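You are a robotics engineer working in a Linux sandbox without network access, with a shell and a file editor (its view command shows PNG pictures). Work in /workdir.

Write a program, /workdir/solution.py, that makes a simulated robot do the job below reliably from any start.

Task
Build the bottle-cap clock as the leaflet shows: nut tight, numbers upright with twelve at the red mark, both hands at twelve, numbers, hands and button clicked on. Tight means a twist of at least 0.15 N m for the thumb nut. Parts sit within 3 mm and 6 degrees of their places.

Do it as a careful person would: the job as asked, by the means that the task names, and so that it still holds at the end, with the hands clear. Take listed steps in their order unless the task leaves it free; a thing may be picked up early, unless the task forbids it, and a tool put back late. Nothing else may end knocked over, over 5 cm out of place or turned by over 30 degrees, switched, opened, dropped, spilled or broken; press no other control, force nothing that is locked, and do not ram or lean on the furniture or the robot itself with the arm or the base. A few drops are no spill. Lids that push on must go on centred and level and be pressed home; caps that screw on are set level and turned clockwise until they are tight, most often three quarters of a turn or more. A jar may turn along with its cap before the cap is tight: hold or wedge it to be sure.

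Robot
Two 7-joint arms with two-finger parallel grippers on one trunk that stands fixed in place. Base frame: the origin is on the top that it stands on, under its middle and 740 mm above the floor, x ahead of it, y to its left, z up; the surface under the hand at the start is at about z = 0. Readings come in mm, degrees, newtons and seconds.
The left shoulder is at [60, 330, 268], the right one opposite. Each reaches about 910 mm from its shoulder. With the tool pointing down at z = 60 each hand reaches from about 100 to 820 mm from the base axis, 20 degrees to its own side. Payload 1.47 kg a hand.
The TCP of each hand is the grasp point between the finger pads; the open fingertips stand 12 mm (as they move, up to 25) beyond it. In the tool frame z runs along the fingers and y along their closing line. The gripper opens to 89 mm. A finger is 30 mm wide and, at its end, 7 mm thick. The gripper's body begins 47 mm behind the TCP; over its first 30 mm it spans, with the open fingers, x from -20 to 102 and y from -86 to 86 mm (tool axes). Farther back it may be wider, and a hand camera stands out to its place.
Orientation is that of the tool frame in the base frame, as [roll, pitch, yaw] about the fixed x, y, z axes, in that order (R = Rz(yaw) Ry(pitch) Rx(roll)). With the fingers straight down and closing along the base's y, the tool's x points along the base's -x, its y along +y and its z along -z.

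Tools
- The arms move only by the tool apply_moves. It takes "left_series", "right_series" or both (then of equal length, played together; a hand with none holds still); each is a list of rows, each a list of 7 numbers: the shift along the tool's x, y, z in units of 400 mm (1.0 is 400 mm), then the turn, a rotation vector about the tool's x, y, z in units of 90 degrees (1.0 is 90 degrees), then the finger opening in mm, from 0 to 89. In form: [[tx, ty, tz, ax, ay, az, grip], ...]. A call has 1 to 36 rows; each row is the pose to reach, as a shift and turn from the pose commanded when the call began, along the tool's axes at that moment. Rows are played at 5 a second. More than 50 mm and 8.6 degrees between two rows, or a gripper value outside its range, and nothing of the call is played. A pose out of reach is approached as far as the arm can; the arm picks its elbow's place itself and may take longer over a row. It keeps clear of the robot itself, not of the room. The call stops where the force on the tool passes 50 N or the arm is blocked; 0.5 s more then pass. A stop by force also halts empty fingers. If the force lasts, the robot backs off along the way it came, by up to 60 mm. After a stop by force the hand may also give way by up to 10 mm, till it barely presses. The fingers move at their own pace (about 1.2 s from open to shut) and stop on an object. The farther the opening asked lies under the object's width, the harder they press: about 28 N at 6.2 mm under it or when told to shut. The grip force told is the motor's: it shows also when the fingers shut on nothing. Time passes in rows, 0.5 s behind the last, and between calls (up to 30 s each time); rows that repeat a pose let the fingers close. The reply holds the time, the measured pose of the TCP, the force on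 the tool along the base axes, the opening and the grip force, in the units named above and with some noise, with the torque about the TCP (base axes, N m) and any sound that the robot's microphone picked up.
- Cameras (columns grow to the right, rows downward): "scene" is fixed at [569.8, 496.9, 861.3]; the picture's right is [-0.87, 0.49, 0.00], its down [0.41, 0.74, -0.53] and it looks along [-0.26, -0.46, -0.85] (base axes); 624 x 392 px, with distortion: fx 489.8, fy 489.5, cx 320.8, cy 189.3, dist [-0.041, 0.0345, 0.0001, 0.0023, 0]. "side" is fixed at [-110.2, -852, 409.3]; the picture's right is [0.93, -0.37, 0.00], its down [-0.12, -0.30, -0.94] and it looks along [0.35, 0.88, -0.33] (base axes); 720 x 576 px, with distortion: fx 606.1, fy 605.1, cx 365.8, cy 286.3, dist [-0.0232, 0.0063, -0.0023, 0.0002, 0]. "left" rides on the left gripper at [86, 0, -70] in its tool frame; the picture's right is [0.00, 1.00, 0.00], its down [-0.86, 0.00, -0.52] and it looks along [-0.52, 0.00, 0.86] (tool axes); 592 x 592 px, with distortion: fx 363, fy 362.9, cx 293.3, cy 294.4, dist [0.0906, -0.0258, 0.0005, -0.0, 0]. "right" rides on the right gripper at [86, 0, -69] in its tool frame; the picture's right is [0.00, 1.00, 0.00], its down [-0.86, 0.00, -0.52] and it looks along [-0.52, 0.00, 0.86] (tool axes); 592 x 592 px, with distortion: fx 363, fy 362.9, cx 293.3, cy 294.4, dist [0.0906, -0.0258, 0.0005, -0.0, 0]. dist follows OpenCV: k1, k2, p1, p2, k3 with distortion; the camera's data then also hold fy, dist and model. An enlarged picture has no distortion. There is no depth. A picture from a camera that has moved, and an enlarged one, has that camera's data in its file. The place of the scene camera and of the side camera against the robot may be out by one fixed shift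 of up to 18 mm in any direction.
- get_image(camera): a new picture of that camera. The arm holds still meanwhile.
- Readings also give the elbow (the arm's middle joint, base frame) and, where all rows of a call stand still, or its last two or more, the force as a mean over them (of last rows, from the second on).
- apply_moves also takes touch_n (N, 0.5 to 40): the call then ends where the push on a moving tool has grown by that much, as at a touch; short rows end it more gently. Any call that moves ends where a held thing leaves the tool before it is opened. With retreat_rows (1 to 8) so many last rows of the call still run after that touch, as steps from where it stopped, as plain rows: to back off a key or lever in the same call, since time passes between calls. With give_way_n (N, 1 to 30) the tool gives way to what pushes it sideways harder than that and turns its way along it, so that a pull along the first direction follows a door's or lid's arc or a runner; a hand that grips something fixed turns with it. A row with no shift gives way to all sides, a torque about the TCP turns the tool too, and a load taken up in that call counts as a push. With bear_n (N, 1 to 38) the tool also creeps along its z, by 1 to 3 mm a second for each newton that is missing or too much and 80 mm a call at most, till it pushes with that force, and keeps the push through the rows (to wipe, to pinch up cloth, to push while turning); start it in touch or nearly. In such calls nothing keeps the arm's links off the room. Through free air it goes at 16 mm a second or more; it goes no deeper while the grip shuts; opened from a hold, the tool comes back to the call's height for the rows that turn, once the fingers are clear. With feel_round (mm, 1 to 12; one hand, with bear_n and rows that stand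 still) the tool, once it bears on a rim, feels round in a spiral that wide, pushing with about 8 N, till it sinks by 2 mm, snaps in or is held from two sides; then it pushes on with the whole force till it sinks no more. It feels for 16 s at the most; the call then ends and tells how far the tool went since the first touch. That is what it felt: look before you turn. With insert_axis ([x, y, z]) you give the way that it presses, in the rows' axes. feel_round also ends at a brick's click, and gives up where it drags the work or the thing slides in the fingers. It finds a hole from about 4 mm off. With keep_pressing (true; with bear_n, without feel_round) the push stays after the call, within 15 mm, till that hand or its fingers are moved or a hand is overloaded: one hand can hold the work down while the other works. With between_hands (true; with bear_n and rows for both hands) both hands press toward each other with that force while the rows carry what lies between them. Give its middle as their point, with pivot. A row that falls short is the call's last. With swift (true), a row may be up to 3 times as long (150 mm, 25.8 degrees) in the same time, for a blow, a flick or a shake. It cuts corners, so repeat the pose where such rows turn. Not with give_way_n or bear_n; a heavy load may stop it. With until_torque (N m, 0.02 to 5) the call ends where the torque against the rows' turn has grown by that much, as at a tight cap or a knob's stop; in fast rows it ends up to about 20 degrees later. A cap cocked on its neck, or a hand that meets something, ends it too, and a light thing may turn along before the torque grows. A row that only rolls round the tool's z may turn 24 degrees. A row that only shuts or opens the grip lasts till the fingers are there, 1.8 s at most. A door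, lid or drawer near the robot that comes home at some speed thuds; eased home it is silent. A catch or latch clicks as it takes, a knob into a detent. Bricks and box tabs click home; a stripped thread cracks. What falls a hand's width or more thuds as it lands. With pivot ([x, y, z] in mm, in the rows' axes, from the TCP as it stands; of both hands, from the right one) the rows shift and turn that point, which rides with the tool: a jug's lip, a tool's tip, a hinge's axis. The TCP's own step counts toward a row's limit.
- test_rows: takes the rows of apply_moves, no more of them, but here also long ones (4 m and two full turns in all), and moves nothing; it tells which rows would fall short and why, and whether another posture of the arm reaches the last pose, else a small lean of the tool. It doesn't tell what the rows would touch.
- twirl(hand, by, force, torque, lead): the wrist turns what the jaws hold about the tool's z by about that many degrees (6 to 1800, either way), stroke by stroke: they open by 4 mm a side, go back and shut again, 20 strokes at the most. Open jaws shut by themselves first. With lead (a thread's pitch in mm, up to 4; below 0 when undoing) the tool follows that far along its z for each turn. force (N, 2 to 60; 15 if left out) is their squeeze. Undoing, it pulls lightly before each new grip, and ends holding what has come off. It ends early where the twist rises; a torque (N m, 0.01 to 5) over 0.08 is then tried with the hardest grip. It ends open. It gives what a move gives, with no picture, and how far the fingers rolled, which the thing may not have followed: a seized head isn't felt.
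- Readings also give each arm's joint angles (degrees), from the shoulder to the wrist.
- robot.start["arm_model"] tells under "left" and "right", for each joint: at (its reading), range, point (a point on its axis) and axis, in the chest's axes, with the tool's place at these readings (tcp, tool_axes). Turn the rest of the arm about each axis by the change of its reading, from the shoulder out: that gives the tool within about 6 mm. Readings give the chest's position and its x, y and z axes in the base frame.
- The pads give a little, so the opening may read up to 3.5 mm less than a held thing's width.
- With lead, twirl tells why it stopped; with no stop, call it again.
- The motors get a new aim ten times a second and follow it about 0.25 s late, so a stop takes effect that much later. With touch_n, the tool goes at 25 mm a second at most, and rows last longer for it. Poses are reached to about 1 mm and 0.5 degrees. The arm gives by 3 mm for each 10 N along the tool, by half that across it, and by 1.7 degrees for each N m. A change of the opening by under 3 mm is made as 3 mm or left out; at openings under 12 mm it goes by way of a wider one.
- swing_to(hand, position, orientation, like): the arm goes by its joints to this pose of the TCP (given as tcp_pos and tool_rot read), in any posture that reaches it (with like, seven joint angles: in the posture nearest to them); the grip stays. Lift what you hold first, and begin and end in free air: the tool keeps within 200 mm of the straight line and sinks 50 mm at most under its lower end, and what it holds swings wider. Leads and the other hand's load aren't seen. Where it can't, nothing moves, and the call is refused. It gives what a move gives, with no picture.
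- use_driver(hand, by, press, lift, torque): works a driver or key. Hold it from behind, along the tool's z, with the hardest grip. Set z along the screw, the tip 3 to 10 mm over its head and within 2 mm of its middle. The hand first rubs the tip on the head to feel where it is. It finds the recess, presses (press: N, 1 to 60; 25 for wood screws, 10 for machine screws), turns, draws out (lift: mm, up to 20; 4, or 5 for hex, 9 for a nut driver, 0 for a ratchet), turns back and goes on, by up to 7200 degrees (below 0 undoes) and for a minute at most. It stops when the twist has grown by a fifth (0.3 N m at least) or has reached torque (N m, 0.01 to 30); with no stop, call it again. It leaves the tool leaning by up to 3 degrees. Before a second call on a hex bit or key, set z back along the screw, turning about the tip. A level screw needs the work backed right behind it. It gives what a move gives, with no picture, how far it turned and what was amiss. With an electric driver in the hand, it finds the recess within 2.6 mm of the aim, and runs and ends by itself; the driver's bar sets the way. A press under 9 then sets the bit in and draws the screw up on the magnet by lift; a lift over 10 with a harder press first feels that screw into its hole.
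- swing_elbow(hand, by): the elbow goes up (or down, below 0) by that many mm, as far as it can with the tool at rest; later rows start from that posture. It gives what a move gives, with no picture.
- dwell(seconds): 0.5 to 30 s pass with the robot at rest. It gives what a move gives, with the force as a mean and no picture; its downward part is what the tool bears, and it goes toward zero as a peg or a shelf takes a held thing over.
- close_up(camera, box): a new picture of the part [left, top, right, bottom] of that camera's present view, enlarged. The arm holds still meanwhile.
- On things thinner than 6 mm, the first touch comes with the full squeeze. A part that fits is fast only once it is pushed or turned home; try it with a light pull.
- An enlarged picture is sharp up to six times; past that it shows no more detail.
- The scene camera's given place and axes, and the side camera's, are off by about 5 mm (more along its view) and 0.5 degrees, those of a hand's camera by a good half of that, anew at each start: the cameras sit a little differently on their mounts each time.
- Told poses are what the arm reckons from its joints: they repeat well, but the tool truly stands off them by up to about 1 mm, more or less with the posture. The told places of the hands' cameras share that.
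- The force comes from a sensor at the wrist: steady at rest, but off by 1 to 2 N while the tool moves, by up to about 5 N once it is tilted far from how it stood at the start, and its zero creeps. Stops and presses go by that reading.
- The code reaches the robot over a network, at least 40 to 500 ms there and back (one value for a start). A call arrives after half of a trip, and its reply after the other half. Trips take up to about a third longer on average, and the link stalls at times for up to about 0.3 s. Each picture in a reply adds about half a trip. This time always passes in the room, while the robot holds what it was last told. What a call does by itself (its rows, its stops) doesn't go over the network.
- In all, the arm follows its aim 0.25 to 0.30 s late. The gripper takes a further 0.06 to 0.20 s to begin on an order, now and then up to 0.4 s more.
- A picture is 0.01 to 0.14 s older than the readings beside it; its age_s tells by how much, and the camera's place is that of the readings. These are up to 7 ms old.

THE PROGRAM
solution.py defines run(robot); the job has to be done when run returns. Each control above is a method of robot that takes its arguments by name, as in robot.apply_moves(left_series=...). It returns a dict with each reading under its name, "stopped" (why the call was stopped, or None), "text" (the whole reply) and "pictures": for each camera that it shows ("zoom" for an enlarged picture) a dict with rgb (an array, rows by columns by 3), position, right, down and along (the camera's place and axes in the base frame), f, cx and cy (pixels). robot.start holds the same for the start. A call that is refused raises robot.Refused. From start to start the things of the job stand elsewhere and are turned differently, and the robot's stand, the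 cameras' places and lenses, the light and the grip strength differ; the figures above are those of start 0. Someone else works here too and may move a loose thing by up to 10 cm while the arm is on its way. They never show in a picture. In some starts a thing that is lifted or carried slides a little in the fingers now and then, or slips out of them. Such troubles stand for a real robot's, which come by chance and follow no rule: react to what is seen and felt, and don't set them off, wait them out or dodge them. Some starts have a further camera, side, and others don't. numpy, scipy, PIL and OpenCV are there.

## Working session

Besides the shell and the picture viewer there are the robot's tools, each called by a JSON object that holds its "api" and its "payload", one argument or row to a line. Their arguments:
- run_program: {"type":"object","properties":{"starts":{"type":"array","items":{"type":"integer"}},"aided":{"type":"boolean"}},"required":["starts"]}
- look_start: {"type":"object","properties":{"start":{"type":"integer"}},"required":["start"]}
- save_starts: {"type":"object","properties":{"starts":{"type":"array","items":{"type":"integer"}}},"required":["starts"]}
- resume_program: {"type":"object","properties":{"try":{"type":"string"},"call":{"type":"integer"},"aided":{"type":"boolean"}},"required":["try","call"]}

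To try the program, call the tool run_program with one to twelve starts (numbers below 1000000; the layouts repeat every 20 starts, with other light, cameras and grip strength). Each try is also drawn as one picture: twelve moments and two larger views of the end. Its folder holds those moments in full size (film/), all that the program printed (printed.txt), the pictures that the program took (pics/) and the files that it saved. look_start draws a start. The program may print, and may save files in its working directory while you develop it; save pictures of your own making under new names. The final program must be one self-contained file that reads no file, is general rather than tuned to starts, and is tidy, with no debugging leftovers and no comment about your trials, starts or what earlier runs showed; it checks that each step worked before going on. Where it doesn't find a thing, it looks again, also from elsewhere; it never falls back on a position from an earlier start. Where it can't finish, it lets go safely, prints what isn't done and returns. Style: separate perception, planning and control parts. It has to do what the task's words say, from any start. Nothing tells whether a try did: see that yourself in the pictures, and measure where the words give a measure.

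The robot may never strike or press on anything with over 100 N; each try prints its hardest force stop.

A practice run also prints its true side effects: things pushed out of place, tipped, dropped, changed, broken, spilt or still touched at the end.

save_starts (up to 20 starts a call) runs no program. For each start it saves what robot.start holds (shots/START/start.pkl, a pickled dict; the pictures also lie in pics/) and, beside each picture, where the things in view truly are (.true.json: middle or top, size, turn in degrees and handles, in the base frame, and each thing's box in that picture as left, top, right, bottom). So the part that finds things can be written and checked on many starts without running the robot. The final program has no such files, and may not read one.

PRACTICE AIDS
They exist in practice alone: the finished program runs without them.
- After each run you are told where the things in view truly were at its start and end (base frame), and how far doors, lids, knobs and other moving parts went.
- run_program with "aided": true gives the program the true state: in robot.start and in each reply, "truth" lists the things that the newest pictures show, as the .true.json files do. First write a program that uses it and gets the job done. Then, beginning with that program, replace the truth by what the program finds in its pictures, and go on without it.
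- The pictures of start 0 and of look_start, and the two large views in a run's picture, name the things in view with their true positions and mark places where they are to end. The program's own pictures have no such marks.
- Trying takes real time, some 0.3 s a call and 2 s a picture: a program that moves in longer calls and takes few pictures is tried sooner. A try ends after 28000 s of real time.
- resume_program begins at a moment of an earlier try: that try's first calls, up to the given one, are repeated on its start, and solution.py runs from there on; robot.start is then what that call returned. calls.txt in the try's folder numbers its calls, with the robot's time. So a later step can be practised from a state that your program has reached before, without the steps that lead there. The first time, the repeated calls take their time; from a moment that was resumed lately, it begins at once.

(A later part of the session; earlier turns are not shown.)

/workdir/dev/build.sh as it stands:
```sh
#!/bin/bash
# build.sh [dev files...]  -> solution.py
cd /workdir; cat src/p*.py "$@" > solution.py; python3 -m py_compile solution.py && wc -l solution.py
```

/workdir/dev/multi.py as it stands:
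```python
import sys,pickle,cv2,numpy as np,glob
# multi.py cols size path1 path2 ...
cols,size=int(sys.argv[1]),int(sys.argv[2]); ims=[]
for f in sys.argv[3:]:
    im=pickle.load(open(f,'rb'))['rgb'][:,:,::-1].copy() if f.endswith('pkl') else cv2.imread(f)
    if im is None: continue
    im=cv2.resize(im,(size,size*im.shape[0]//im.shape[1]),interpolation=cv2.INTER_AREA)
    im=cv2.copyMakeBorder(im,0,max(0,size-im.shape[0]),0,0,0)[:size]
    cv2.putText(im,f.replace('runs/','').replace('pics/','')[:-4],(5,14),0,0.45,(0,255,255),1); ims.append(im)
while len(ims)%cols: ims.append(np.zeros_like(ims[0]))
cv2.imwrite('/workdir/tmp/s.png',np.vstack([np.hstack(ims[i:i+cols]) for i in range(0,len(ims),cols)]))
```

```bash
cd /workdir && cat dev/common.py dev/renear.py dev/show.sh dev/res.sh; cat dev/log.py
```

```text
import sys,glob,pickle,copy,json,os
for _f in sorted(glob.glob('/workdir/src/p*.py')): exec(compile(open(_f).read(),_f,'exec'),globals())
np.set_printoptions(precision=2,suppress=True,linewidth=170)
def load(path,lens=None,w=88.8):
    p=pickle.load(open(path,'rb'))
    if 'dist' in p:
        K=np.array([[p['f'],0,p['cx']],[0,p['fy'],p['cy']],[0,0,1]]); K2=K.copy(); K2[1,1]=p['f']
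        p['rgb']=cv2.undistort(p['rgb'],K,p['dist'],None,K2)
    return View(p,lens or Lens(),frame(p['tcp'],p['R']),finger_solids(w) if 'finger_solids' in globals() else [])
def overlay(view,items,crop=None,size=592,gain=1.2):
    im=np.clip(view.rgb[:,:,::-1]*gain,0,255).astype(np.uint8)
    x0,y0,s=0,0,592
    if crop is not None:
        c=view.project(crop[0]); s=int(crop[1]*view.scale(crop[0])); x0,y0=int(c[0]-s/2),int(c[1]-s/2)
    k=size/s
    im=cv2.warpAffine(im,np.array([[k,0,-k*x0],[0,k,-k*y0]]),(size,size),flags=cv2.INTER_LINEAR)
    for shape,pose in items:
        idx,px,_=edges_in_sight(view,shape,pose,(),False)
        for q in (px-(x0,y0))*k: cv2.circle(im,(int(q[0]*16),int(q[1]*16)),12,(255,0,255),-1,cv2.LINE_AA,4)
    return im
def tile(ims,cols,out='/workdir/tmp/s.png'):
    ims=list(ims)
    while len(ims)%cols: ims.append(np.zeros_like(ims[0]))
    cv2.imwrite(out,np.vstack([np.hstack(ims[i:i+cols]) for i in range(0,len(ims),cols)]))
def label(im,t): cv2.putText(im,t,(4,14),0,0.45,(0,255,255),1); return im
from scipy.spatial import cKDTree
def dims_fit(build,dims,V,pose,spread,reaches=(2,1.5,1,0.7,0.5,0.4,0.3),lens=False,sig=1.0,name=''):
    keys=list(dims); dims=dict(dims); sp=np.r_[spread,[sig]*len(keys),np.array([4,4,4,.5,.5,.5])*lens]
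    for r in reaches:
        S=build(**dims); G=[]
        for k in keys:
            S2=build(**{**dims,k:dims[k]+1e-3}); d,i=cKDTree(S2.points).query(S.points)
            G.append((S2.points[i]-S.points)/1e-3*(d<0.01)[:,None])
        G=np.array(G).reshape(len(keys),len(S.points),3); tree=cKDTree(S.points); M=[]
        for v in V:
            e=match_edges(v,S,pose,r); i=tree.query(e.points)[1]; P0=e.points.copy()
            def misses(t,e=e,g=G[:,i],P0=P0):
                pts=P0+np.tensordot(t[6:-6],g,1)
                px=e.view.pixels_of(carry(inverse(e.view.pose@motion(t[-6:]))@pose@motion(t[:6]),pts))
                return np.sum((px-e.targets)*e.normals,1)/e.scale
            e.misses=misses; M.append(e)
        t=adjust(M,lambda t,v:t,np.zeros(len(sp)),sp,max(r/2,1/M[0].scale))
        pose=pose@motion(t[:6])
        for k,d in zip(keys,t[6:-6]): dims[k]+=d
        if lens: V[0].lens.offset=V[0].lens.offset@motion(t[-6:])
    S=build(**dims)
    print(name,six_of(pose),{k:round(float(v),2) for k,v in dims.items()},'agree',round(agreement(V,S,pose),2),six_of(V[0].lens.offset) if lens else '')
    return S,pose
def V(run,n,lens=None):
    path=glob.glob(f'/workdir/runs/{run}*')[0]+f'/v{n:03d}.pkl'; p=pickle.load(open(path,'rb'))
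    v=load(path,lens or Lens(p['offset'],p['cast']),p['w']); v.n=n; return v
def P6(p): return None if p is None else np.r_[place_of(p),yaw_of(p),tilt_of(p)]
def state(run,i):
    import builtins; builtins.__KIT__=globals(); kit={t.name:t for t in (CRADLE,STRIP,TRAY,*LEAFLET)}
    class U(pickle.Unpickler):
        def persistent_load(s,k): return kit.get(k)
    b=Builder.__new__(Builder); b.__dict__.update(U(open(glob.glob(f'/workdir/runs/{run}*')[0]+f'/state{i:02d}.pkl','rb')).load()['b'])
    if not hasattr(b.bench,'wall'): b.bench.set_ends(-900,900)
    return b
def misfit(view,shape,pose,others=(),size=592,gain=1.3):
    im=np.clip(255*(view.rgb[:,:,::-1]/255)**(1/gain),0,255).astype(np.uint8).copy()
    e=match_edges(view,shape,pose,0.6,None,others); ok=(np.abs(e.misses(inverse(view.pose)@pose))<max(0.3,1.5/e.scale))&(e.weights>0.1)
    for q,o,w in zip(view.project(carry(pose,e.points)),ok,e.weights): cv2.circle(im,(int(q[0]*16),int(q[1]*16)),18,(0,255,0) if o else (0,0,255) if w>0.1 else (255,0,0),-1,cv2.LINE_AA,4)
    return label(cv2.resize(im,(size,size),interpolation=cv2.INTER_AREA),'%.2f'%ok.mean())
exec(open('/workdir/dev/common.py').read())
import re,time
kit={t.name:t for t in LEAFLET}
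def cases(run):
    d=glob.glob(f'/workdir/runs/{run}*')[0]; step=0; cur=None; out=[]
    for l in open(d+'/log.txt'):
        m=re.match(r'STEP (\d+)',l)
        if m: step=int(m[1])
        m=re.match(r' > locate (.*) (\[.*\])',l)
        if m: cur=dict(part=kit[m[1]],point=np.array(eval(m[2])),step=step,views=[],old=None,open=True); out.append(cur); continue
        if cur and cur['open']:
            m=re.match(r'    view (\d+)',l)
            if m and len(cur['views'])<3: cur['views'].append(int(m[1]))
            if l.startswith('  agree') : cur['views']=[]
            m=re.match(r'  (?:blobs|near) .*?\] (None|\[.*?\])',l)
            if m: cur['old']=eval(m[1]); cur['open']=m[1]=='None'
            if re.match(r' > |STEP',l): cur['open']=False
    return out
if __name__=='__main__':
  for run in sys.argv[1].split(','):
    for c in cases(run):
        if len(sys.argv)>2 and not re.match(sys.argv[2],c['part'].name): continue
        part=c['part']
        try: b=state(run,c['step']+(c['step']==3)).bench
        except Exception: continue
        if c['step']==3:
            for p in LOOSE_PARTS[LOOSE_PARTS.index(part):]: b.poses.pop(p,None)
            b.stands=b.stands[:1]
        b.poses.pop(part,None)
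        if not hasattr(b,'back_row'): b.back_row=box((BACK_ROW + 15, TABLE_X[1] + 100), TABLE_Y, (0, 230))
        if len(c['views'])<2: continue
        views=[V(run,n) for n in c['views']]; t=time.process_time()
        r=pose_near(views,part,c['point'],b.lookalikes(part),b.near(c['point']-5*UP,part))
        print(run,part.name,c['views'],'old',c['old'],'new',P6(r),'DIFF' if (r is None)!=(c['old'] is None) or (r is not None and (length(P6(r)[:3]-np.array(c['old'][:3]))>1.0 or abs(P6(r)[4]-c['old'][4])>6)) else '','%.1fs'%(time.process_time()-t),flush=True)
#!/bin/bash
# show.sh run [from-step [to-step]] : log without motion lines (unless they have extras)
f=$(ls -d /workdir/runs/$1*)/log.txt
awk -v a=${2:-0} -v b=${3:-99} '/^STEP/{s=$2} s>=a&&s<=b' $f | grep -v -E '^    view|cannot play|^  offset' | grep -vP '^    [lr] #.*\]$' | cut -c1-${W:-230}
#!/bin/bash
# res.sh run step [stop [extra-json]] : prepare a resume; prints the try and call
d=$(ls -d /workdir/runs/$1*); s=$(printf %02d $2)
echo "{\"resume\":\"$d/state$s.pkl\",\"stop\":${3:-99}${4:+,$4}}" > /workdir/dev/opt.json
/workdir/dev/build.sh dev/log.py; basename $d; grep "^STEP $2 " $d/log.txt


# ---- development logging (not part of the final program) ----
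import pickle as _pk, time as _tm, traceback as _tb, os as _os, json as _js, builtins as _bi
_LOG=open('log.txt','a'); _N=[0]; _T0=_tm.time(); _CALLS=[0]; _LASTV=[None]
def L(*a):
    _bi.print(*[np.round(x,2).tolist() if isinstance(x,np.ndarray) else (round(float(x),2) if isinstance(x,(float,np.floating)) else x) for x in a],file=_LOG,flush=True)
def print(*a): L('PRINT',*a); _bi.print(*a)
def P6(p): return None if p is None else np.r_[place_of(p),yaw_of(p),tilt_of(p)]
def _wrap(owner,name):
    def deco(f):
        old=owner[name] if isinstance(owner,dict) else getattr(owner,name)
        def new(*a,**k): return f(old,*a,**k)
        if isinstance(owner,dict): owner[name]=new
        else: setattr(owner,name,new)
    return deco
_G=globals()
@_wrap(Arm,'note')
def _(old,self,reply):
    old(self,reply)
    extra=[l for l in reply['text'].split('\n') if not l.startswith(('left_','right_','chest','time_s')) and 'joints allow' not in l and l.strip() and not l.startswith('truth')]
    if reply is not self.robot.start: L('   ',self.side[0],'#%d'%_CALLS[0],reply['time_s'],np.r_[place_of(self.tool),yaw_of(self.tool),180-tilt_of(self.tool)].round(1),'w',self.width,'F',self.force,*[e.replace('; the commanded pose now lies on the row\'s line, as far along as the tool got','').replace('the force on the tool changed by as much as was asked','TOUCH')[:330] for e in extra])
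@_wrap(Arm,'look')
def _(old,self,point=None,size=None):
    v=old(self,point,size); _N[0]+=1; v.n=_N[0]
    _pk.dump(dict(rgb=v.rgb.astype(np.uint8),f=v.focal,cx=v.centre[0],cy=v.centre[1],position=v.told[:3,3],right=v.told[:3,0],down=v.told[:3,1],along=v.told[:3,2],tcp=place_of(v.tool),R=v.tool[:3,:3],w=self.width,offset=self.lens.offset,cast=self.lens.cast,side=self.side),open(f'v{v.n:03d}.pkl','wb'))
    L('    view',v.n,self.side[0],'#%d'%_CALLS[0]); _LASTV[0]=v
    return v
@_wrap(Arm,'rehearse')
def _(old,self,poses):
    r=old(self,poses)
    if 'fall short' in r: L('    cannot play',P6(poses[-1]),re.sub(r'row [0-9, ]+ \(|; it does with.*','',r.replace('\n',' '))[:200])
    return r
@_wrap(_G,'pose_in_fingers')
def _(old,view,part,guess,middle):
    _QUIET[0]=1
    try: pose,shown=old(view,part,guess,middle)
    finally: _QUIET[0]=0
    d=six_of(inverse(view.tool)@pose@inverse(guess)@view.tool); m=carry(inverse(view.tool),middle)
    L('  held' if length(d[3:])<3.5 else '  SLID',part.name,'v',view.n,P6(pose),'tool d',np.r_[carry(motion(d),m)-m,d[3:]],'shown',shown)
    SHOW(view,[(part.shape,pose)]+([(part.label,pose)] if part.label else []))
    return pose,shown
def SHOW(v,items,tag=''):
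    im=np.clip(v.rgb[:,:,::-1]*1.2,0,255).astype(np.uint8).copy()
    for shape,pose in items:
        for q in edges_in_sight(v,shape,pose,(),False)[1]: cv2.circle(im,(int(q[0]*16),int(q[1]*16)),14,(255,0,255),-1,cv2.LINE_AA,4)
    cv2.imwrite(f'o{getattr(v,"n",0):03d}{tag}.jpg',im)
_QUIET=[0]; _CAL=[0]
@_wrap(_G,'refine')
def _(old,views,part,guess,spread,reach,others=()):
    pose,shown=old(views,part,guess,spread,reach,others)
    if not _QUIET[0]:
        L('  refine',part.name,'v',[getattr(v,'n',0) for v in views],P6(pose),'d',six_of(inverse(guess)@pose),'shown',shown)
        if len(views)==1: SHOW(views[0],[(part.shape,pose)]+([(part.label,pose)] if part.label else []))
    return pose,shown
@_wrap(_G,'pose_near')
def _(old,views,part,*a):
    _QUIET[0]=1; t=_tm.process_time()
    try: pose=old(views,part,*a); shown=pose is not None and refine(views,part,pose,(.1,)*6,0.4,a[2])[1]
    finally: _QUIET[0]=0
    L('  near',part.name,[v.n for v in views],P6(pose),'shown',shown,'cpu',_tm.process_time()-t)
    for v in views: SHOW(v,[(part.shape,pose)] if pose is not None else [])
    return pose
@_wrap(_G,'agreement')
def _(old,views,shape,pose,paint=None,others=()):
    r=old(views,shape,pose,paint,others)
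    name={id(CRADLE.shape):'cradle',id(DIAL.shape):'dial',id(SHAFT):'shaft',id(POSTS):'posts'}.get(id(shape))
    if name and not _QUIET[0] and not _CAL[0]:
        L('  agree',name,[getattr(v,'n',0) for v in views],P6(pose),r)
        for v in views: SHOW(v,[(shape,pose)])
    return r
@_wrap(_G,'calibrate')
def _(old,views,*a):
    _CAL[0]=1; r=old(views,*a); _CAL[0]=0; L('  lens',six_of(views[0].lens.offset),views[0].lens.cast); return r
@_wrap(_G,'find_large')
def _(old,views,thing,*a):
    r=old(views,thing,*a); L('  large',thing.name,P6(r)); return r
@_wrap(_G,'read_tray')
def _(old,view,tray):
    r=old(view,tray); L('  tray',P6(tray),{c.number:P6(p).round().tolist()[:4] for c,p in r.items()}); SHOW(view,[(TRAY.shape,tray)]+[(c.label,p) for c,p in r.items()]); return r
@_wrap(Handler,'plan')
def _(old,self,part,*a):
    t=_tm.process_time(); r=old(self,part,*a); s=self.bench.poses[part]
    tl=lambda p: np.r_[place_of(p),yaw_of(p),180-tilt_of(p)].round(1)
    L('  plan',part.name,*(('L' if r.chain.foot[1]>0 else 'R','grasp',tl(s@r.grasp),'to',tl(r.target@r.grasp),'part',P6(r.target),'room',r.room,'hold',place_of(inverse(r.grasp))) if r else ('NONE',)),'cpu',_tm.process_time()-t); return r
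@_wrap(Builder,'offset')
def _(old,self,part):
    r=old(self,part)
    if r[0]<20: L('  offset',part.name,np.array(r))
    return r
for _n in ('take','insert','tighten','aim','touch_top','press_home','confirm','let_go','search','locate','set_down','check_load','measure_shaft','look_over','put_aside','read_caps','make_room','drag'):
    if hasattr(Builder,_n):
        @_wrap(Builder,_n)
        def _(old,self,*a,_n=_n):
            L(' >',_n,*[x.name if isinstance(x,Thing) else x for x in a if isinstance(x,Thing) or (isinstance(x,np.ndarray) and x.ndim==1)]); return old(self,*a)
class _Proxy:
    def __init__(s,robot): s._r=robot; s.start=robot.start; s.Refused=robot.Refused
    def __getattr__(s,name):
        f=getattr(s._r,name)
        def call(**k):
            _CALLS[0]+=1
            try: s.last=f(**k)
            except s.Refused as e: L('    REFUSED',name,str(e)[:300]); raise
            return s.last
        return call
def _kit(): return {t.name:t for t in (CRADLE,STRIP,TRAY,*LEAFLET)}
class _Pk(_pk.Pickler):
    def persistent_id(s,o):
        if isinstance(o,Thing): return o.name
        if isinstance(o,_Proxy): return '@robot'
def _save(b,i):
    for v in b.overviews: v._paints={}
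    _Pk(open(f'state{i:02d}.pkl','wb')).dump(dict(b=b.__dict__,i=i,calls=_CALLS[0]))
def _load(path,robot):
    class U(_pk.Unpickler):
        def persistent_load(s,k): return robot if k=='@robot' else _kit()[k]
        def find_class(s,m,n): return _G[n] if n in _G and isinstance(_G[n],type) and not m.startswith(('numpy','scipy')) else super().find_class(m,n)
    return U(open(path,'rb')).load()
class _Pk2(_Pk):
    def reducer_override(s,o):
        if isinstance(o,type) and _G.get(o.__name__) is o and o.__module__==Arm.__module__: return (_bi.eval,('__KIT__["%s"]'%o.__name__,))
        return NotImplemented
_bi.__KIT__=_G; _Pk=_Pk2
_STATE=[None]; _OPT=_js.load(open('/workdir/dev/opt.json')) if _os.path.exists('/workdir/dev/opt.json') else {}
@_wrap(Builder,'__init__')
def _(old,self,robot):
    if 'left' in robot.start.get('pictures',{}): return old(self,robot)
    st=_STATE[0]=_load(_OPT['resume'],robot); self.__dict__.update(st['b']); _CALLS[0]=st['calls']
    for k,v in _OPT.get('attrs',{}).items(): self.__dict__.setdefault(k,eval(v))
    if 'sync' in _OPT:
        robot.last=r=robot.dwell(seconds=0.5)
        for a in self.arms.values(): a.note(r); a.reckon(); a.opening=min(a.width,89.0)
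        self.arm=self.arms[_OPT['sync']]
    if 'exec' in _OPT: exec(_OPT['exec'],_G,dict(self=self,K=_kit()))
@_wrap(Builder,'steps')
def _(old,self):
    for i,step in enumerate(old(self)):
        if _STATE[0] and i<_OPT.get('from',_STATE[0]['i']) or i in _OPT.get('skip',()): continue
        if i>=_OPT.get('stop',99): return
        L('STEP',i,getattr(step,'__name__',None) or step.args[0].name,'after call',_CALLS[0],'real',round(_tm.time()-_T0))
        try: _save(self,i)
        except Exception: L(_tb.format_exc())
        yield step
@_wrap(_G,'run')
def _(old,robot):
    try: old(_Proxy(robot))
    except Exception: L(_tb.format_exc()); _bi.print(_tb.format_exc()[-600:])
    L('real',_tm.time()-_T0,'calls',_CALLS[0],'views',_N[0])
@_wrap(Builder,'__init__')
def _(old,self,robot):
    old(self,robot)
    for k,v in list(self.last_seen.items()):
        if np.shape(v)==(3,): self.last_seen[k]=frame(v)
    if not hasattr(self.bench,'back_row'):
        self.bench.back_row=box((BACK_ROW + 15, TABLE_X[1] + 100), TABLE_Y, (0, 230)); self.bench.stands=[s for s in self.bench.stands if abs(s.high[2]-28)>1e-6]
    if not hasattr(self.bench,'wall'): self.bench.set_ends(*table_ends(self.overviews))
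    for c,o in itertools.permutations(self.chains):
        if not hasattr(c,'neighbour'): c.neighbour=o.solids(parking_pose(o,self.bench))
    _RNG[0]=np.random.default_rng(int(abs(sum(robot.start['left_joint angles']))*10)+_OPT.get('seed',0))
    for part in LEAFLET:
        for pat,spec in _OPT.get('drops',{}).items():
            if re.fullmatch(pat,part.name) and _RNG[0].random()<spec[0]: _DROP[part]=list(_RNG[0].uniform(*spec[1:3],size=spec[3] if len(spec)>3 else 1).round(2))
    if _DROP: L('DROPS',{p.name:list(map(float,v)) for p,v in _DROP.items()})
@_wrap(_G,'hand_on_shaft')
def _(old,view,part,seat,others):
    _QUIET[0]=1
    try: pose,shown=old(view,part,seat,others)
    finally: _QUIET[0]=0
    L('  onshaft',part.name,'v',view.n,P6(inverse(seat)@pose),'shown',shown); SHOW(view,[(part.shape,pose)])
    return pose,shown

_DROP={}; _RNG=[None]; _INS=[0]; _BLD=[None]
@_wrap(Builder,'insert')
def _(old,self,*a):
    _INS[0]=1; _BLD[0]=self
    try: return old(self,*a)
    finally: _INS[0]=0
@_wrap(Arm,'follow')
def _(old,self,way,pace=40.0):
    if self.load and _DROP.get(self.load.part) and _INS[0] and length((place_of(way[-1])-place_of(self.aim))[:2])>60:
        f=_DROP[self.load.part].pop(); _BLD[0].setbacks_reset=True; steps=subdivide([self.aim,*way],pace)[:34]
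        d=np.cumsum([length(place_of(b)-place_of(a)) for a,b in zip([self.aim]+steps,steps)])
        k=int(np.searchsorted(d,f*d[-1])); steps=steps[:k+3]; steps+=steps[-1:]*2
        while gap_between(self.aim,steps[-1])[1]>165: steps.pop()
        rows=self.rows(steps); k=max(0,min(k-1,len(steps)-3))
        for r in list(rows.values())[0][k:]: r[6]=min(89,self.load.width+8)
        L('INJECT',self.load.part.name,'at',carry(steps[k]@self.load.hold,self.load.part.middle))
        self.note(self.robot.apply_moves(**rows)); self.reckon(); self.set_fingers(self.opening)
        raise Trouble('INJECTED drop')
    return old(self,way,pace)
@_wrap(Builder,'carry_out')
def _(old,self,step):
    try: return old(self,step)
    except Trouble as e:
        if not _OPT.get('drops') or not hasattr(step,'args') or step.args[0] in (MOVEMENT,DIAL): raise
        L('PRINT SKIPPED',step.args[0].name,str(e)); self.let_go()
```

```bash
cd /workdir && ls runs | tail -20; grep -n -i "setback\|drop\|STEP" runs/059_start167/printed.txt | tail -40 | cut -c1-200
```

```text
055_start153
055_start155
055_start157
055_start158
055_start159
056_start151
057_start151
058_start150
059_start160
059_start161
059_start162
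059_start164
059_start165
059_start167
059_start169
059_start172
059_start174
059_start176
059_start178
059_start179
1:Setback: the nut is no longer where it was.
2:Setback: INJECTED drop.
3:Setback: INJECTED drop.
4:Setback: INJECTED drop.
5:Setback: INJECTED drop.
6:Setback: INJECTED drop.
7:Setback: INJECTED drop.
8:Setback: INJECTED drop.
9:Setback: the board does not show where it was.
10:Setback: the fingers met something on their way to the minute hand.
11:Setback: the fingers met something on their way to the minute hand.
12:Setback: the fingers met something on their way to the minute hand.
13:Setback: the fingers met something on their way to the minute hand.
14:Setback: the fingers met something on their way to the minute hand.
15:Setback: the fingers met something on their way to the minute hand.
16:Setback: INJECTED drop.
17:Setback: the board does not show where it was.
18:Setback: the board does not show where it was.
19:Setback: the board does not show where it was.
20:Setback: the board does not show where it was.
21:Setback: the board does not show where it was.
22:Setback: the board does not show where it was.
23:Setback: the board does not show where it was.
24:Setback: the board does not show where it was.
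25:Setback: the board does not show where it was.
26:Setback: the board does not show where it was.
27:Setback: the board does not show where it was.
28:Setback: the board does not show where it was.
29:Setback: the board does not show where it was.
30:Setback: the board does not show where it was.
31:Setback: the board does not show where it was.
32:Giving up: a step failed 8 times.
```

```bash
cd /workdir && W=220 dev/show.sh 059_start167 19 19 | head -90
```

```text
STEP 19 minute hand after call 972 real 1733
  plan minute hand R grasp [562.3, -587.4, 26.9, -126.2, 0.0] to [344.5, -300.9, 83.3, -0.1, 0.0] part [344.54, -300.92, 56.54, -0.07, 0.05] room 8.0 hold [0.0, -0.0, 26.73] cpu 0.18
 > take minute hand
  refine minute hand v [219] [561.72, -587.43, 0.2, -126.06, 0.0] d [0.38, -0.39, 0.02, 0.0, 0.0, 0.11] shown 0.97
 > insert minute hand
INJECT minute hand at [402.96, -324.1, 87.72]
PRINT Setback: INJECTED drop.
 > let_go
 > search minute hand
 > locate minute hand [399.87, -324.71, 36.0]
  near minute hand [225, 226, 227] [378.46, -327.98, 32.84, 8.83, 0.16] shown 0.85 cpu 10.54
  refine minute hand v [225, 226, 227] [378.46, -327.98, 32.78, 8.79, 0.0] d [0.0, -0.0, -0.06, 0.0, 0.0, -0.04] shown 0.84
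  plan minute hand R grasp [376.7, -332.6, 60.5, 68.8, 0.0] to [342.0, -305.2, 84.3, 59.9, 0.0] part [344.54, -300.92, 56.54, -0.07, 0.05] room 8.0 hold [5.0, -0.0, 27.73] cpu 3.05
 > take minute hand
  refine minute hand v [228] [378.57, -328.12, 32.93, 8.81, 0.0] d [0.09, -0.16, 0.15, 0.0, 0.0, 0.02] shown 0.8
 > insert minute hand
    r #1021 1858.9 [341.2, -306.4, 110.9, 59.8, 0.2] w 14.0 F [0.1, -0.3, -1.3] heard: thud
 > check_load
  SLID minute hand v 229 [344.0, -301.27, 83.47, -4.75, 3.49] tool d [0.7, -0.67, -0.75, 1.52, -3.1, 4.5] shown 0.79
  agree dial [230] [343.59, -302.27, 27.42, -1.1, 0.07] 0.22
PRINT Setback: the board does not show where it was.
 > let_go
 > set_down
    r #1029 1867.8 [376.3, -334.6, 76.8, 73.4, 3.2] w 14.0 F [-0.3, -0.8, 0.0] stopped in row 8 (right hand): TOUCH
 > search minute hand
 > locate minute hand [392.82, -325.23, 36.0]
  near minute hand [236, 237, 238] [379.65, -327.99, 39.56, 8.91, 12.29] shown 0.8 cpu 11.36
 > put_aside minute hand [379.65, -327.99, 39.56]
  plan minute hand R grasp [373.8, -328.9, 66.7, -6.4, 12.3] to [287.7, -642.7, 27.7, -52.8, 0.0] part [287.69, -642.67, 0.0, -37.84, 0.0] room 8.0 hold [0.0, -0.0, 27.73] cpu 2.0
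 > take minute hand
  refine minute hand v [239] [380.21, -328.28, 40.11, 8.78, 12.38] d [0.61, -0.37, 0.43, 0.56, -0.08, -0.13] shown 0.93
    r #1060 1918.6 [374.5, -329.6, 79.1, -6.4, 12.3] w 22.8 F [-0.2, -0.6, -0.6] stopped in row 4 (right hand): TOUCH
PRINT Setback: the fingers met something on their way to the minute hand.
 > let_go
 > search minute hand
 > locate minute hand [391.81, -325.34, 36.0]
  near minute hand [245, 246, 247] [379.6, -328.12, 39.5, 8.88, 12.31] shown 0.81 cpu 11.52
 > put_aside minute hand [379.6, -328.12, 39.5]
  plan minute hand R grasp [373.8, -329.1, 66.6, -6.5, 12.3] to [287.7, -642.7, 27.7, -52.8, 0.0] part [287.69, -642.67, 0.0, -37.84, 0.0] room 8.0 hold [0.0, -0.0, 27.73] cpu 2.16
 > take minute hand
  refine minute hand v [248] [380.25, -327.93, 40.19, 8.83, 12.32] d [0.8, 0.09, 0.54, 0.26, -0.0, -0.05] shown 0.91
    r #1093 1969.9 [374.7, -330.0, 79.1, -6.2, 12.5] w 22.8 F [-0.2, -0.2, -0.2] stopped in row 4 (right hand): TOUCH
PRINT Setback: the fingers met something on their way to the minute hand.
 > let_go
 > search minute hand
 > locate minute hand [393.06, -324.93, 36.0]
  near minute hand [254, 255, 256] [380.26, -328.18, 39.63, 8.87, 12.35] shown 0.81 cpu 12.26
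 > put_aside minute hand [380.26, -328.18, 39.63]
  plan minute hand R grasp [374.4, -329.1, 66.7, 8.9, 12.4] to [332.5, -642.9, 27.7, -142.8, 0.0] part [332.51, -642.94, 0.0, -142.84, 0.0] room 8.0 hold [0.0, -0.0, 27.73] cpu 2.23
 > take minute hand
  refine minute hand v [257] [380.73, -328.03, 39.97, 8.86, 12.41] d [0.55, 0.08, 0.23, 0.05, -0.06, -0.01] shown 0.93
    r #1128 2022.5 [375.3, -328.6, 79.8, 9.1, 12.6] w 23.2 F [-0.7, -0.3, 0.0] stopped in row 4 (right hand): TOUCH
PRINT Setback: the fingers met something on their way to the minute hand.
 > let_go
 > search minute hand
 > locate minute hand [392.62, -325.34, 36.0]
  near minute hand [263, 264, 265] [380.41, -328.01, 39.47, 8.95, 12.38] shown 0.82 cpu 11.65
 > put_aside minute hand [380.41, -328.01, 39.47]
  plan minute hand R grasp [374.5, -329.0, 66.6, 9.0, 12.4] to [332.5, -642.9, 27.7, -142.8, 0.0] part [332.51, -642.94, 0.0, -142.84, 0.0] room 8.0 hold [0.0, -0.0, 27.73] cpu 2.26
 > take minute hand
  refine minute hand v [266] [381.07, -327.94, 40.07, 8.94, 12.4] d [0.78, -0.03, 0.45, 0.02, -0.02, -0.01] shown 0.94
    r #1163 2074.8 [375.9, -328.8, 79.9, 9.0, 12.2] w 23.2 F [-0.6, -0.4, 0.5] stopped in row 4 (right hand): TOUCH
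PRINT Setback: the fingers met something on their way to the minute hand.
 > let_go
 > search minute hand
 > locate minute hand [393.72, -324.0, 36.0]
  near minute hand [272, 273, 274] [381.08, -327.2, 39.39, 9.32, 12.36] shown 0.81 cpu 10.7
 > put_aside minute hand [381.08, -327.2, 39.39]
  plan minute hand R grasp [375.2, -328.1, 66.5, 9.3, 12.4] to [287.5, -677.1, 27.7, 37.2, 0.0] part [287.49, -677.06, 0.0, 37.16, 0.0] room 8.0 hold [0.0, -0.0, 27.73] cpu 2.24
 > take minute hand
  refine minute hand v [275] [381.48, -327.06, 40.21, 9.32, 12.33] d [0.58, 0.07, 0.71, 0.07, 0.03, -0.0] shown 0.92
    r #1200 2126.6 [375.8, -327.8, 79.8, 9.4, 12.3] w 22.8 F [-0.8, -1.0, 0.8] stopped in row 4 (right hand): TOUCH
PRINT Setback: the fingers met something on their way to the minute hand.
 > let_go
 > search minute hand
 > locate minute hand [393.51, -323.78, 36.0]
  near minute hand [281, 282, 283] [381.1, -326.96, 39.41, 9.47, 12.27] shown 0.81 cpu 10.6
 > put_aside minute hand [381.1, -326.96, 39.41]
  plan minute hand R grasp [380.2, -327.0, 67.1, 9.5, 12.3] to [291.5, -674.0, 27.2, 37.2, 0.0] part [287.49, -677.06, 0.0, 37.16, 0.0] room 8.0 hold [-5.0, -0.0, 27.23] cpu 2.09
 > take minute hand
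  refine minute hand v [284] [381.66, -326.55, 39.94, 9.45, 12.38] d [0.71, 0.31, 0.39, 0.15, -0.11, -0.02] shown 0.92
    r #1237 2177.8 [380.8, -326.8, 80.0, 9.6, 12.3] w 23.2 F [-0.2, -0.9, 0.1] stopped in row 3 (right hand): TOUCH
PRINT Setback: the fingers met something on their way to the minute hand.
PRINT SKIPPED minute hand a step failed 8 times
 > let_go
```

```bash
cd /workdir && grep -n -A30 "refine minute hand v \[228\]" runs/059_start167/log.txt | cut -c1-200 | head -40; python3 dev/multi.py 3 560 runs/059_start167/o22{5,6,7,8,9}.jpg runs/059_start167/o230.jpg
```

```text
1250:  refine minute hand v [228] [378.57, -328.12, 32.93, 8.81, 0.0] d [0.09, -0.16, 0.15, 0.0, 0.0, 0.02] shown 0.8
1251-    r #1015 1850.9 [376.7, -332.8, 78.2, 68.8, 0.1] w 22.8 F [0.1, -0.3, -0.9]
1252-    r #1016 1852.9 [376.4, -333.2, 60.8, 68.8, 0.1] w 22.8 F [-0.1, -0.2, -0.9]
1253-    r #1017 1855.1 [376.4, -333.2, 60.8, 68.8, 0.1] w 14.4 F [-0.1, -0.3, -1.2]
1254-    r #1019 1856.7 [376.3, -333.1, 73.9, 68.8, 0.1] w 14.4 F [-0.7, -0.1, -2.7]
1255- > insert minute hand
1256-    r #1021 1858.9 [341.2, -306.4, 110.9, 59.8, 0.2] w 14.0 F [0.1, -0.3, -1.3] heard: thud
1257- > check_load
1258-    view 229 r #1022
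1259-  SLID minute hand v 229 [344.0, -301.27, 83.47, -4.75, 3.49] tool d [0.7, -0.67, -0.75, 1.52, -3.1, 4.5] shown 0.79
1260-    view 230 r #1023
1261-  agree dial [230] [343.59, -302.27, 27.42, -1.1, 0.07] 0.22
1262-PRINT Setback: the board does not show where it was.
1263- > let_go
1264-    r #1024 1861.4 [341.3, -306.4, 110.8, 59.9, 0.2] w 14.0 F [0.0, -0.2, -1.5]
1265-    r #1026 1863.0 [341.6, -306.3, 131.5, 59.8, 0.2] w 14.0 F [-0.3, -0.2, -1.2]
1266-    r #1028 1865.4 [375.9, -334.4, 94.9, 73.4, 3.4] w 14.0 F [-0.4, -0.3, -0.9]
1267- > set_down
1268-    r #1029 1867.8 [376.3, -334.6, 76.8, 73.4, 3.2] w 14.0 F [-0.3, -0.8, 0.0] stopped in row 8 (right hand): TOUCH
1269-    r #1030 1869.2 [376.4, -334.6, 77.0, 73.4, 3.3] w 19.2 F [0.3, -0.4, -0.2]
1270-    r #1031 1870.8 [375.7, -334.3, 112.0, 73.4, 3.4] w 19.2 F [-0.2, -0.2, -1.1]
1271-    r #1033 1873.2 [375.6, -334.0, 260.1, 73.3, 0.2] w 19.2 F [-0.3, -0.5, -1.1]
1272-    r #1034 1875.5 [376.3, -333.9, 280.4, -0.9, 0.1] w 19.2 F [-0.3, -0.3, -0.6]
1273-    r #1035 1876.7 [376.2, -333.9, 280.3, -0.8, 0.1] w 19.2 F [-0.3, -0.6, -0.6]
1274- > search minute hand
1275-    r #1037 1879.3 [459.2, -327.6, 289.4, 0.3, 0.1] w 88.8 F [-0.3, -0.6, -0.9]
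1276-    view 231 r #1038
1277-    view 232 r #1039
1278-    view 233 r #1040
1279-    view 234 r #1041
1280-    view 235 r #1042
```

View /workdir/tmp/s.png

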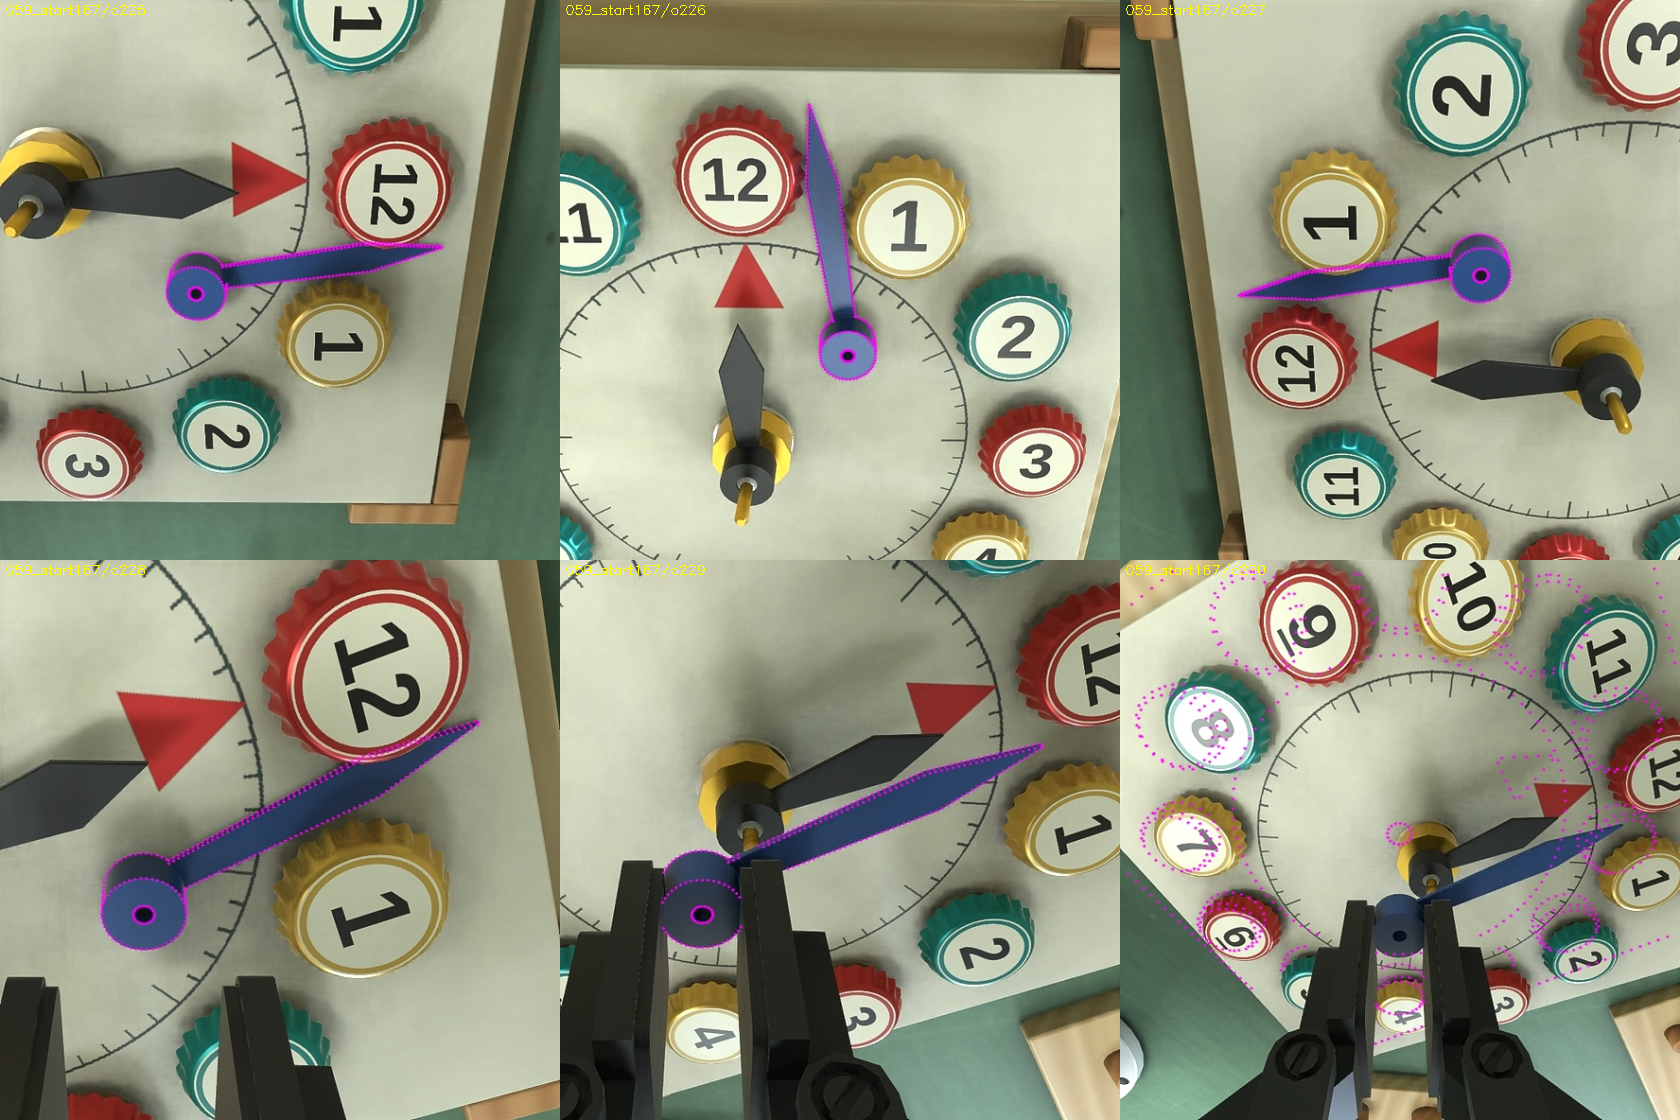

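```bash
cd /workdir && for f in runs/*/log.txt; do awk -v f=$f '/^STEP/{s=$3" "$4} /left the tool/ && /stopped/ {print f, s, $4,$5,$6}' $f; done | awk '{print}' | cut -c1-110 | tail -70
```

```text
runs/021_start5/log.txt hour hand [392.2, -139.5, 106.6,
runs/021_start5/log.txt hour hand right arm did
runs/023_start24/log.txt cap 6 [262.7, 99.3, 100.6,
runs/023_start24/log.txt cap 6 right arm did
runs/023_start24/log.txt cap 6 [262.6, 100.0, 99.8,
runs/023_start24/log.txt cap 6 right arm did
runs/031_start63/log.txt cap 12 [225.9, -13.5, 63.2,
runs/031_start63/log.txt cap 12 right arm was
runs/031_start76/log.txt movement after [109.8, 134.8, 44.0,
runs/031_start76/log.txt movement after left arm was
runs/037_start39/log.txt movement after [345.9, -104.5, 75.1,
runs/037_start39/log.txt movement after left arm was
runs/037_start39/log.txt movement after [293.4, -5.3, 73.5,
runs/037_start39/log.txt movement after left arm was
runs/037_start39/log.txt minute hand [345.7, -99.5, 93.2,
runs/037_start39/log.txt minute hand right arm was
runs/041_start82/log.txt  [441.7, -153.9, 37.0,
runs/041_start82/log.txt  press was stopped:
runs/041_start82/log.txt  [443.2, -157.7, 36.1,
runs/041_start82/log.txt  press was stopped:
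runs/042_start82/log.txt  [434.2, -155.5, 38.6,
runs/042_start82/log.txt  [434.8, -155.4, 40.0,
runs/042_start82/log.txt  [435.8, -154.5, 46.2,
runs/046_start108/log.txt nut after [441.2, -67.6, 72.6,
runs/046_start108/log.txt nut after right arm was
runs/046_start108/log.txt cap 3 [325.6, -6.7, 73.4,
runs/046_start108/log.txt cap 3 right arm was
runs/046_start109/log.txt hour hand [345.6, 201.1, 80.1,
runs/046_start109/log.txt hour hand press was stopped:
runs/046_start117/log.txt nut after [360.4, -17.4, 83.6,
runs/046_start117/log.txt nut after right arm was
runs/053_start126/log.txt cap 2 [267.9, -30.6, 68.1,
runs/053_start126/log.txt cap 2 right arm was
runs/053_start134/log.txt cap 3 [344.9, -33.7, 73.1,
runs/053_start134/log.txt cap 3 right arm was
runs/053_start134/log.txt cap 1 [239.9, -326.1, 48.9,
runs/053_start134/log.txt cap 1 [361.5, -435.7, 40.3,
runs/053_start134/log.txt cap 1 right arm was
runs/055_start150/log.txt movement after [83.7, 202.9, 47.4,
runs/055_start150/log.txt movement after left arm was
runs/055_start150/log.txt cap 11 [422.6, 150.2, 87.9,
runs/055_start150/log.txt cap 11 right arm was
runs/055_start151/log.txt movement after [113.6, 128.6, 51.9,
runs/055_start151/log.txt movement after left arm was
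runs/055_start151/log.txt cap 11 [315.0, -46.7, 79.5,
runs/055_start151/log.txt cap 11 right arm was
runs/055_start151/log.txt cap 11 [407.7, 144.5, 76.4,
runs/055_start151/log.txt cap 11 right arm was
runs/055_start157/log.txt washer after [405.8, -16.5, 82.6,
runs/055_start157/log.txt washer after right arm was
runs/055_start157/log.txt hour hand [346.0, 99.8, 79.9,
runs/055_start158/log.txt cap 2 [388.7, -63.3, 85.8,
runs/055_start158/log.txt cap 2 right arm was
runs/055_start158/log.txt cap 11 [210.2, -322.0, 62.8,
runs/055_start158/log.txt cap 11 right arm was
runs/055_start158/log.txt hour hand [344.6, -0.1, 80.8,
runs/056_start151/log.txt cap 11 [386.3, -113.3, 275.7,
runs/059_start160/log.txt hour hand [346.5, 50.4, 80.2,
runs/059_start161/log.txt cap 5 [257.2, -156.9, 46.9,
runs/059_start161/log.txt cap 5 right arm was
runs/059_start162/log.txt cap 2 [223.4, -416.6, 42.1,
runs/059_start162/log.txt cap 2 right arm was
runs/059_start164/log.txt hour hand [344.9, 100.5, 80.4,
runs/059_start169/log.txt cap 11 [176.6, 198.7, 42.4,
runs/059_start169/log.txt cap 11 left arm was
runs/059_start172/log.txt hour hand [345.7, 0.2, 80.1,
runs/059_start174/log.txt hour hand [345.0, 51.2, 80.5,
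runs/059_start179/log.txt minute hand [425.4, -183.0, 78.2,
runs/059_start179/log.txt minute hand right arm was
```

```bash
cd /workdir && W=200 dev/show.sh 059_start165 18 18 | head -40
```

```text
STEP 18 hour hand after call 884 real 1708
  plan hour hand R grasp [409.3, -319.0, 37.0, -85.8, 0.0] to [344.0, -51.9, 73.4, -0.1, 0.1] part [344.08, -51.9, 46.13, -0.08, 0.07] room 8.0 hold [0.0, -0.0, 27.23] cpu 0.53
 > measure_shaft
  agree dial [211] [344.37, -51.06, 28.25, -0.24, 0.07] 0.99
  agree shaft [209, 210] [345.33, -50.6, 11.79, -0.67, 0.51] 0.67
 > take hour hand
  refine hour hand v [212] [409.29, -318.72, 9.9, -85.89, 0.0] d [-0.27, -0.03, 0.14, 0.0, 0.0, -0.07] shown 0.99
 > insert hour hand
INJECT hour hand at [416.16, -184.4, 62.24]
PRINT Setback: INJECTED drop.
 > let_go
 > search hour hand
 > locate hour hand [425.03, -168.23, 34.0]
  near hour hand [218, 219, 220] [406.13, -179.32, 10.11, 1.98, 168.16] shown 0.8 cpu 4.4
 > put_aside hour hand [406.13, -179.32, 10.11]
  plan hour hand NONE cpu 0.66
  plan hour hand NONE cpu 4.3
  plan hour hand NONE cpu 0.67
  plan hour hand NONE cpu 0.68
  plan hour hand NONE cpu 9.6
 > make_room hour hand
 > drag hour hand
  lens [-2.52, -0.89, 5.44, 0.19, 0.11, -0.01] [-0.1, 0.06]
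  agree dial [221, 222, 223, 224, 225] [344.61, -50.21, 28.0, -0.14, 0.08] 0.94
    l #951 1646.6 [401.0, -180.5, 37.0, -90.0, 29.9] w 0.0 F [0.3, -0.4, 0.5] stopped in row 13 (left hand): TOUCH
 > locate hour hand [436.14, -179.0, 1.97]
  near hour hand [226, 227, 228] [416.17, -178.58, 9.22, 1.85, 179.69] shown 0.78 cpu 4.99
 > put_aside hour hand [416.17, -178.58, 9.22]
  plan hour hand NONE cpu 0.69
  plan hour hand NONE cpu 3.46
  plan hour hand NONE cpu 0.68
  plan hour hand NONE cpu 0.68
  plan hour hand NONE cpu 8.75
 > make_room hour hand
 > drag hour hand
PRINT Setback: the fingers cannot get at the hour hand.
 > let_go
 > search hour hand
 > locate hour hand [432.93, -177.22, 4.0]
  near hour hand [234, 235, 236] [416.31, -178.63, 9.39, 2.06, 178.46] shown 0.81 cpu 5.16
```

```bash
cd /workdir && python3 dev/multi.py 3 520 runs/059_start165/o21{8,9}.jpg runs/059_start165/o220.jpg runs/059_start165/o23{4,5,6}.jpg
```

```text
(no output)
```

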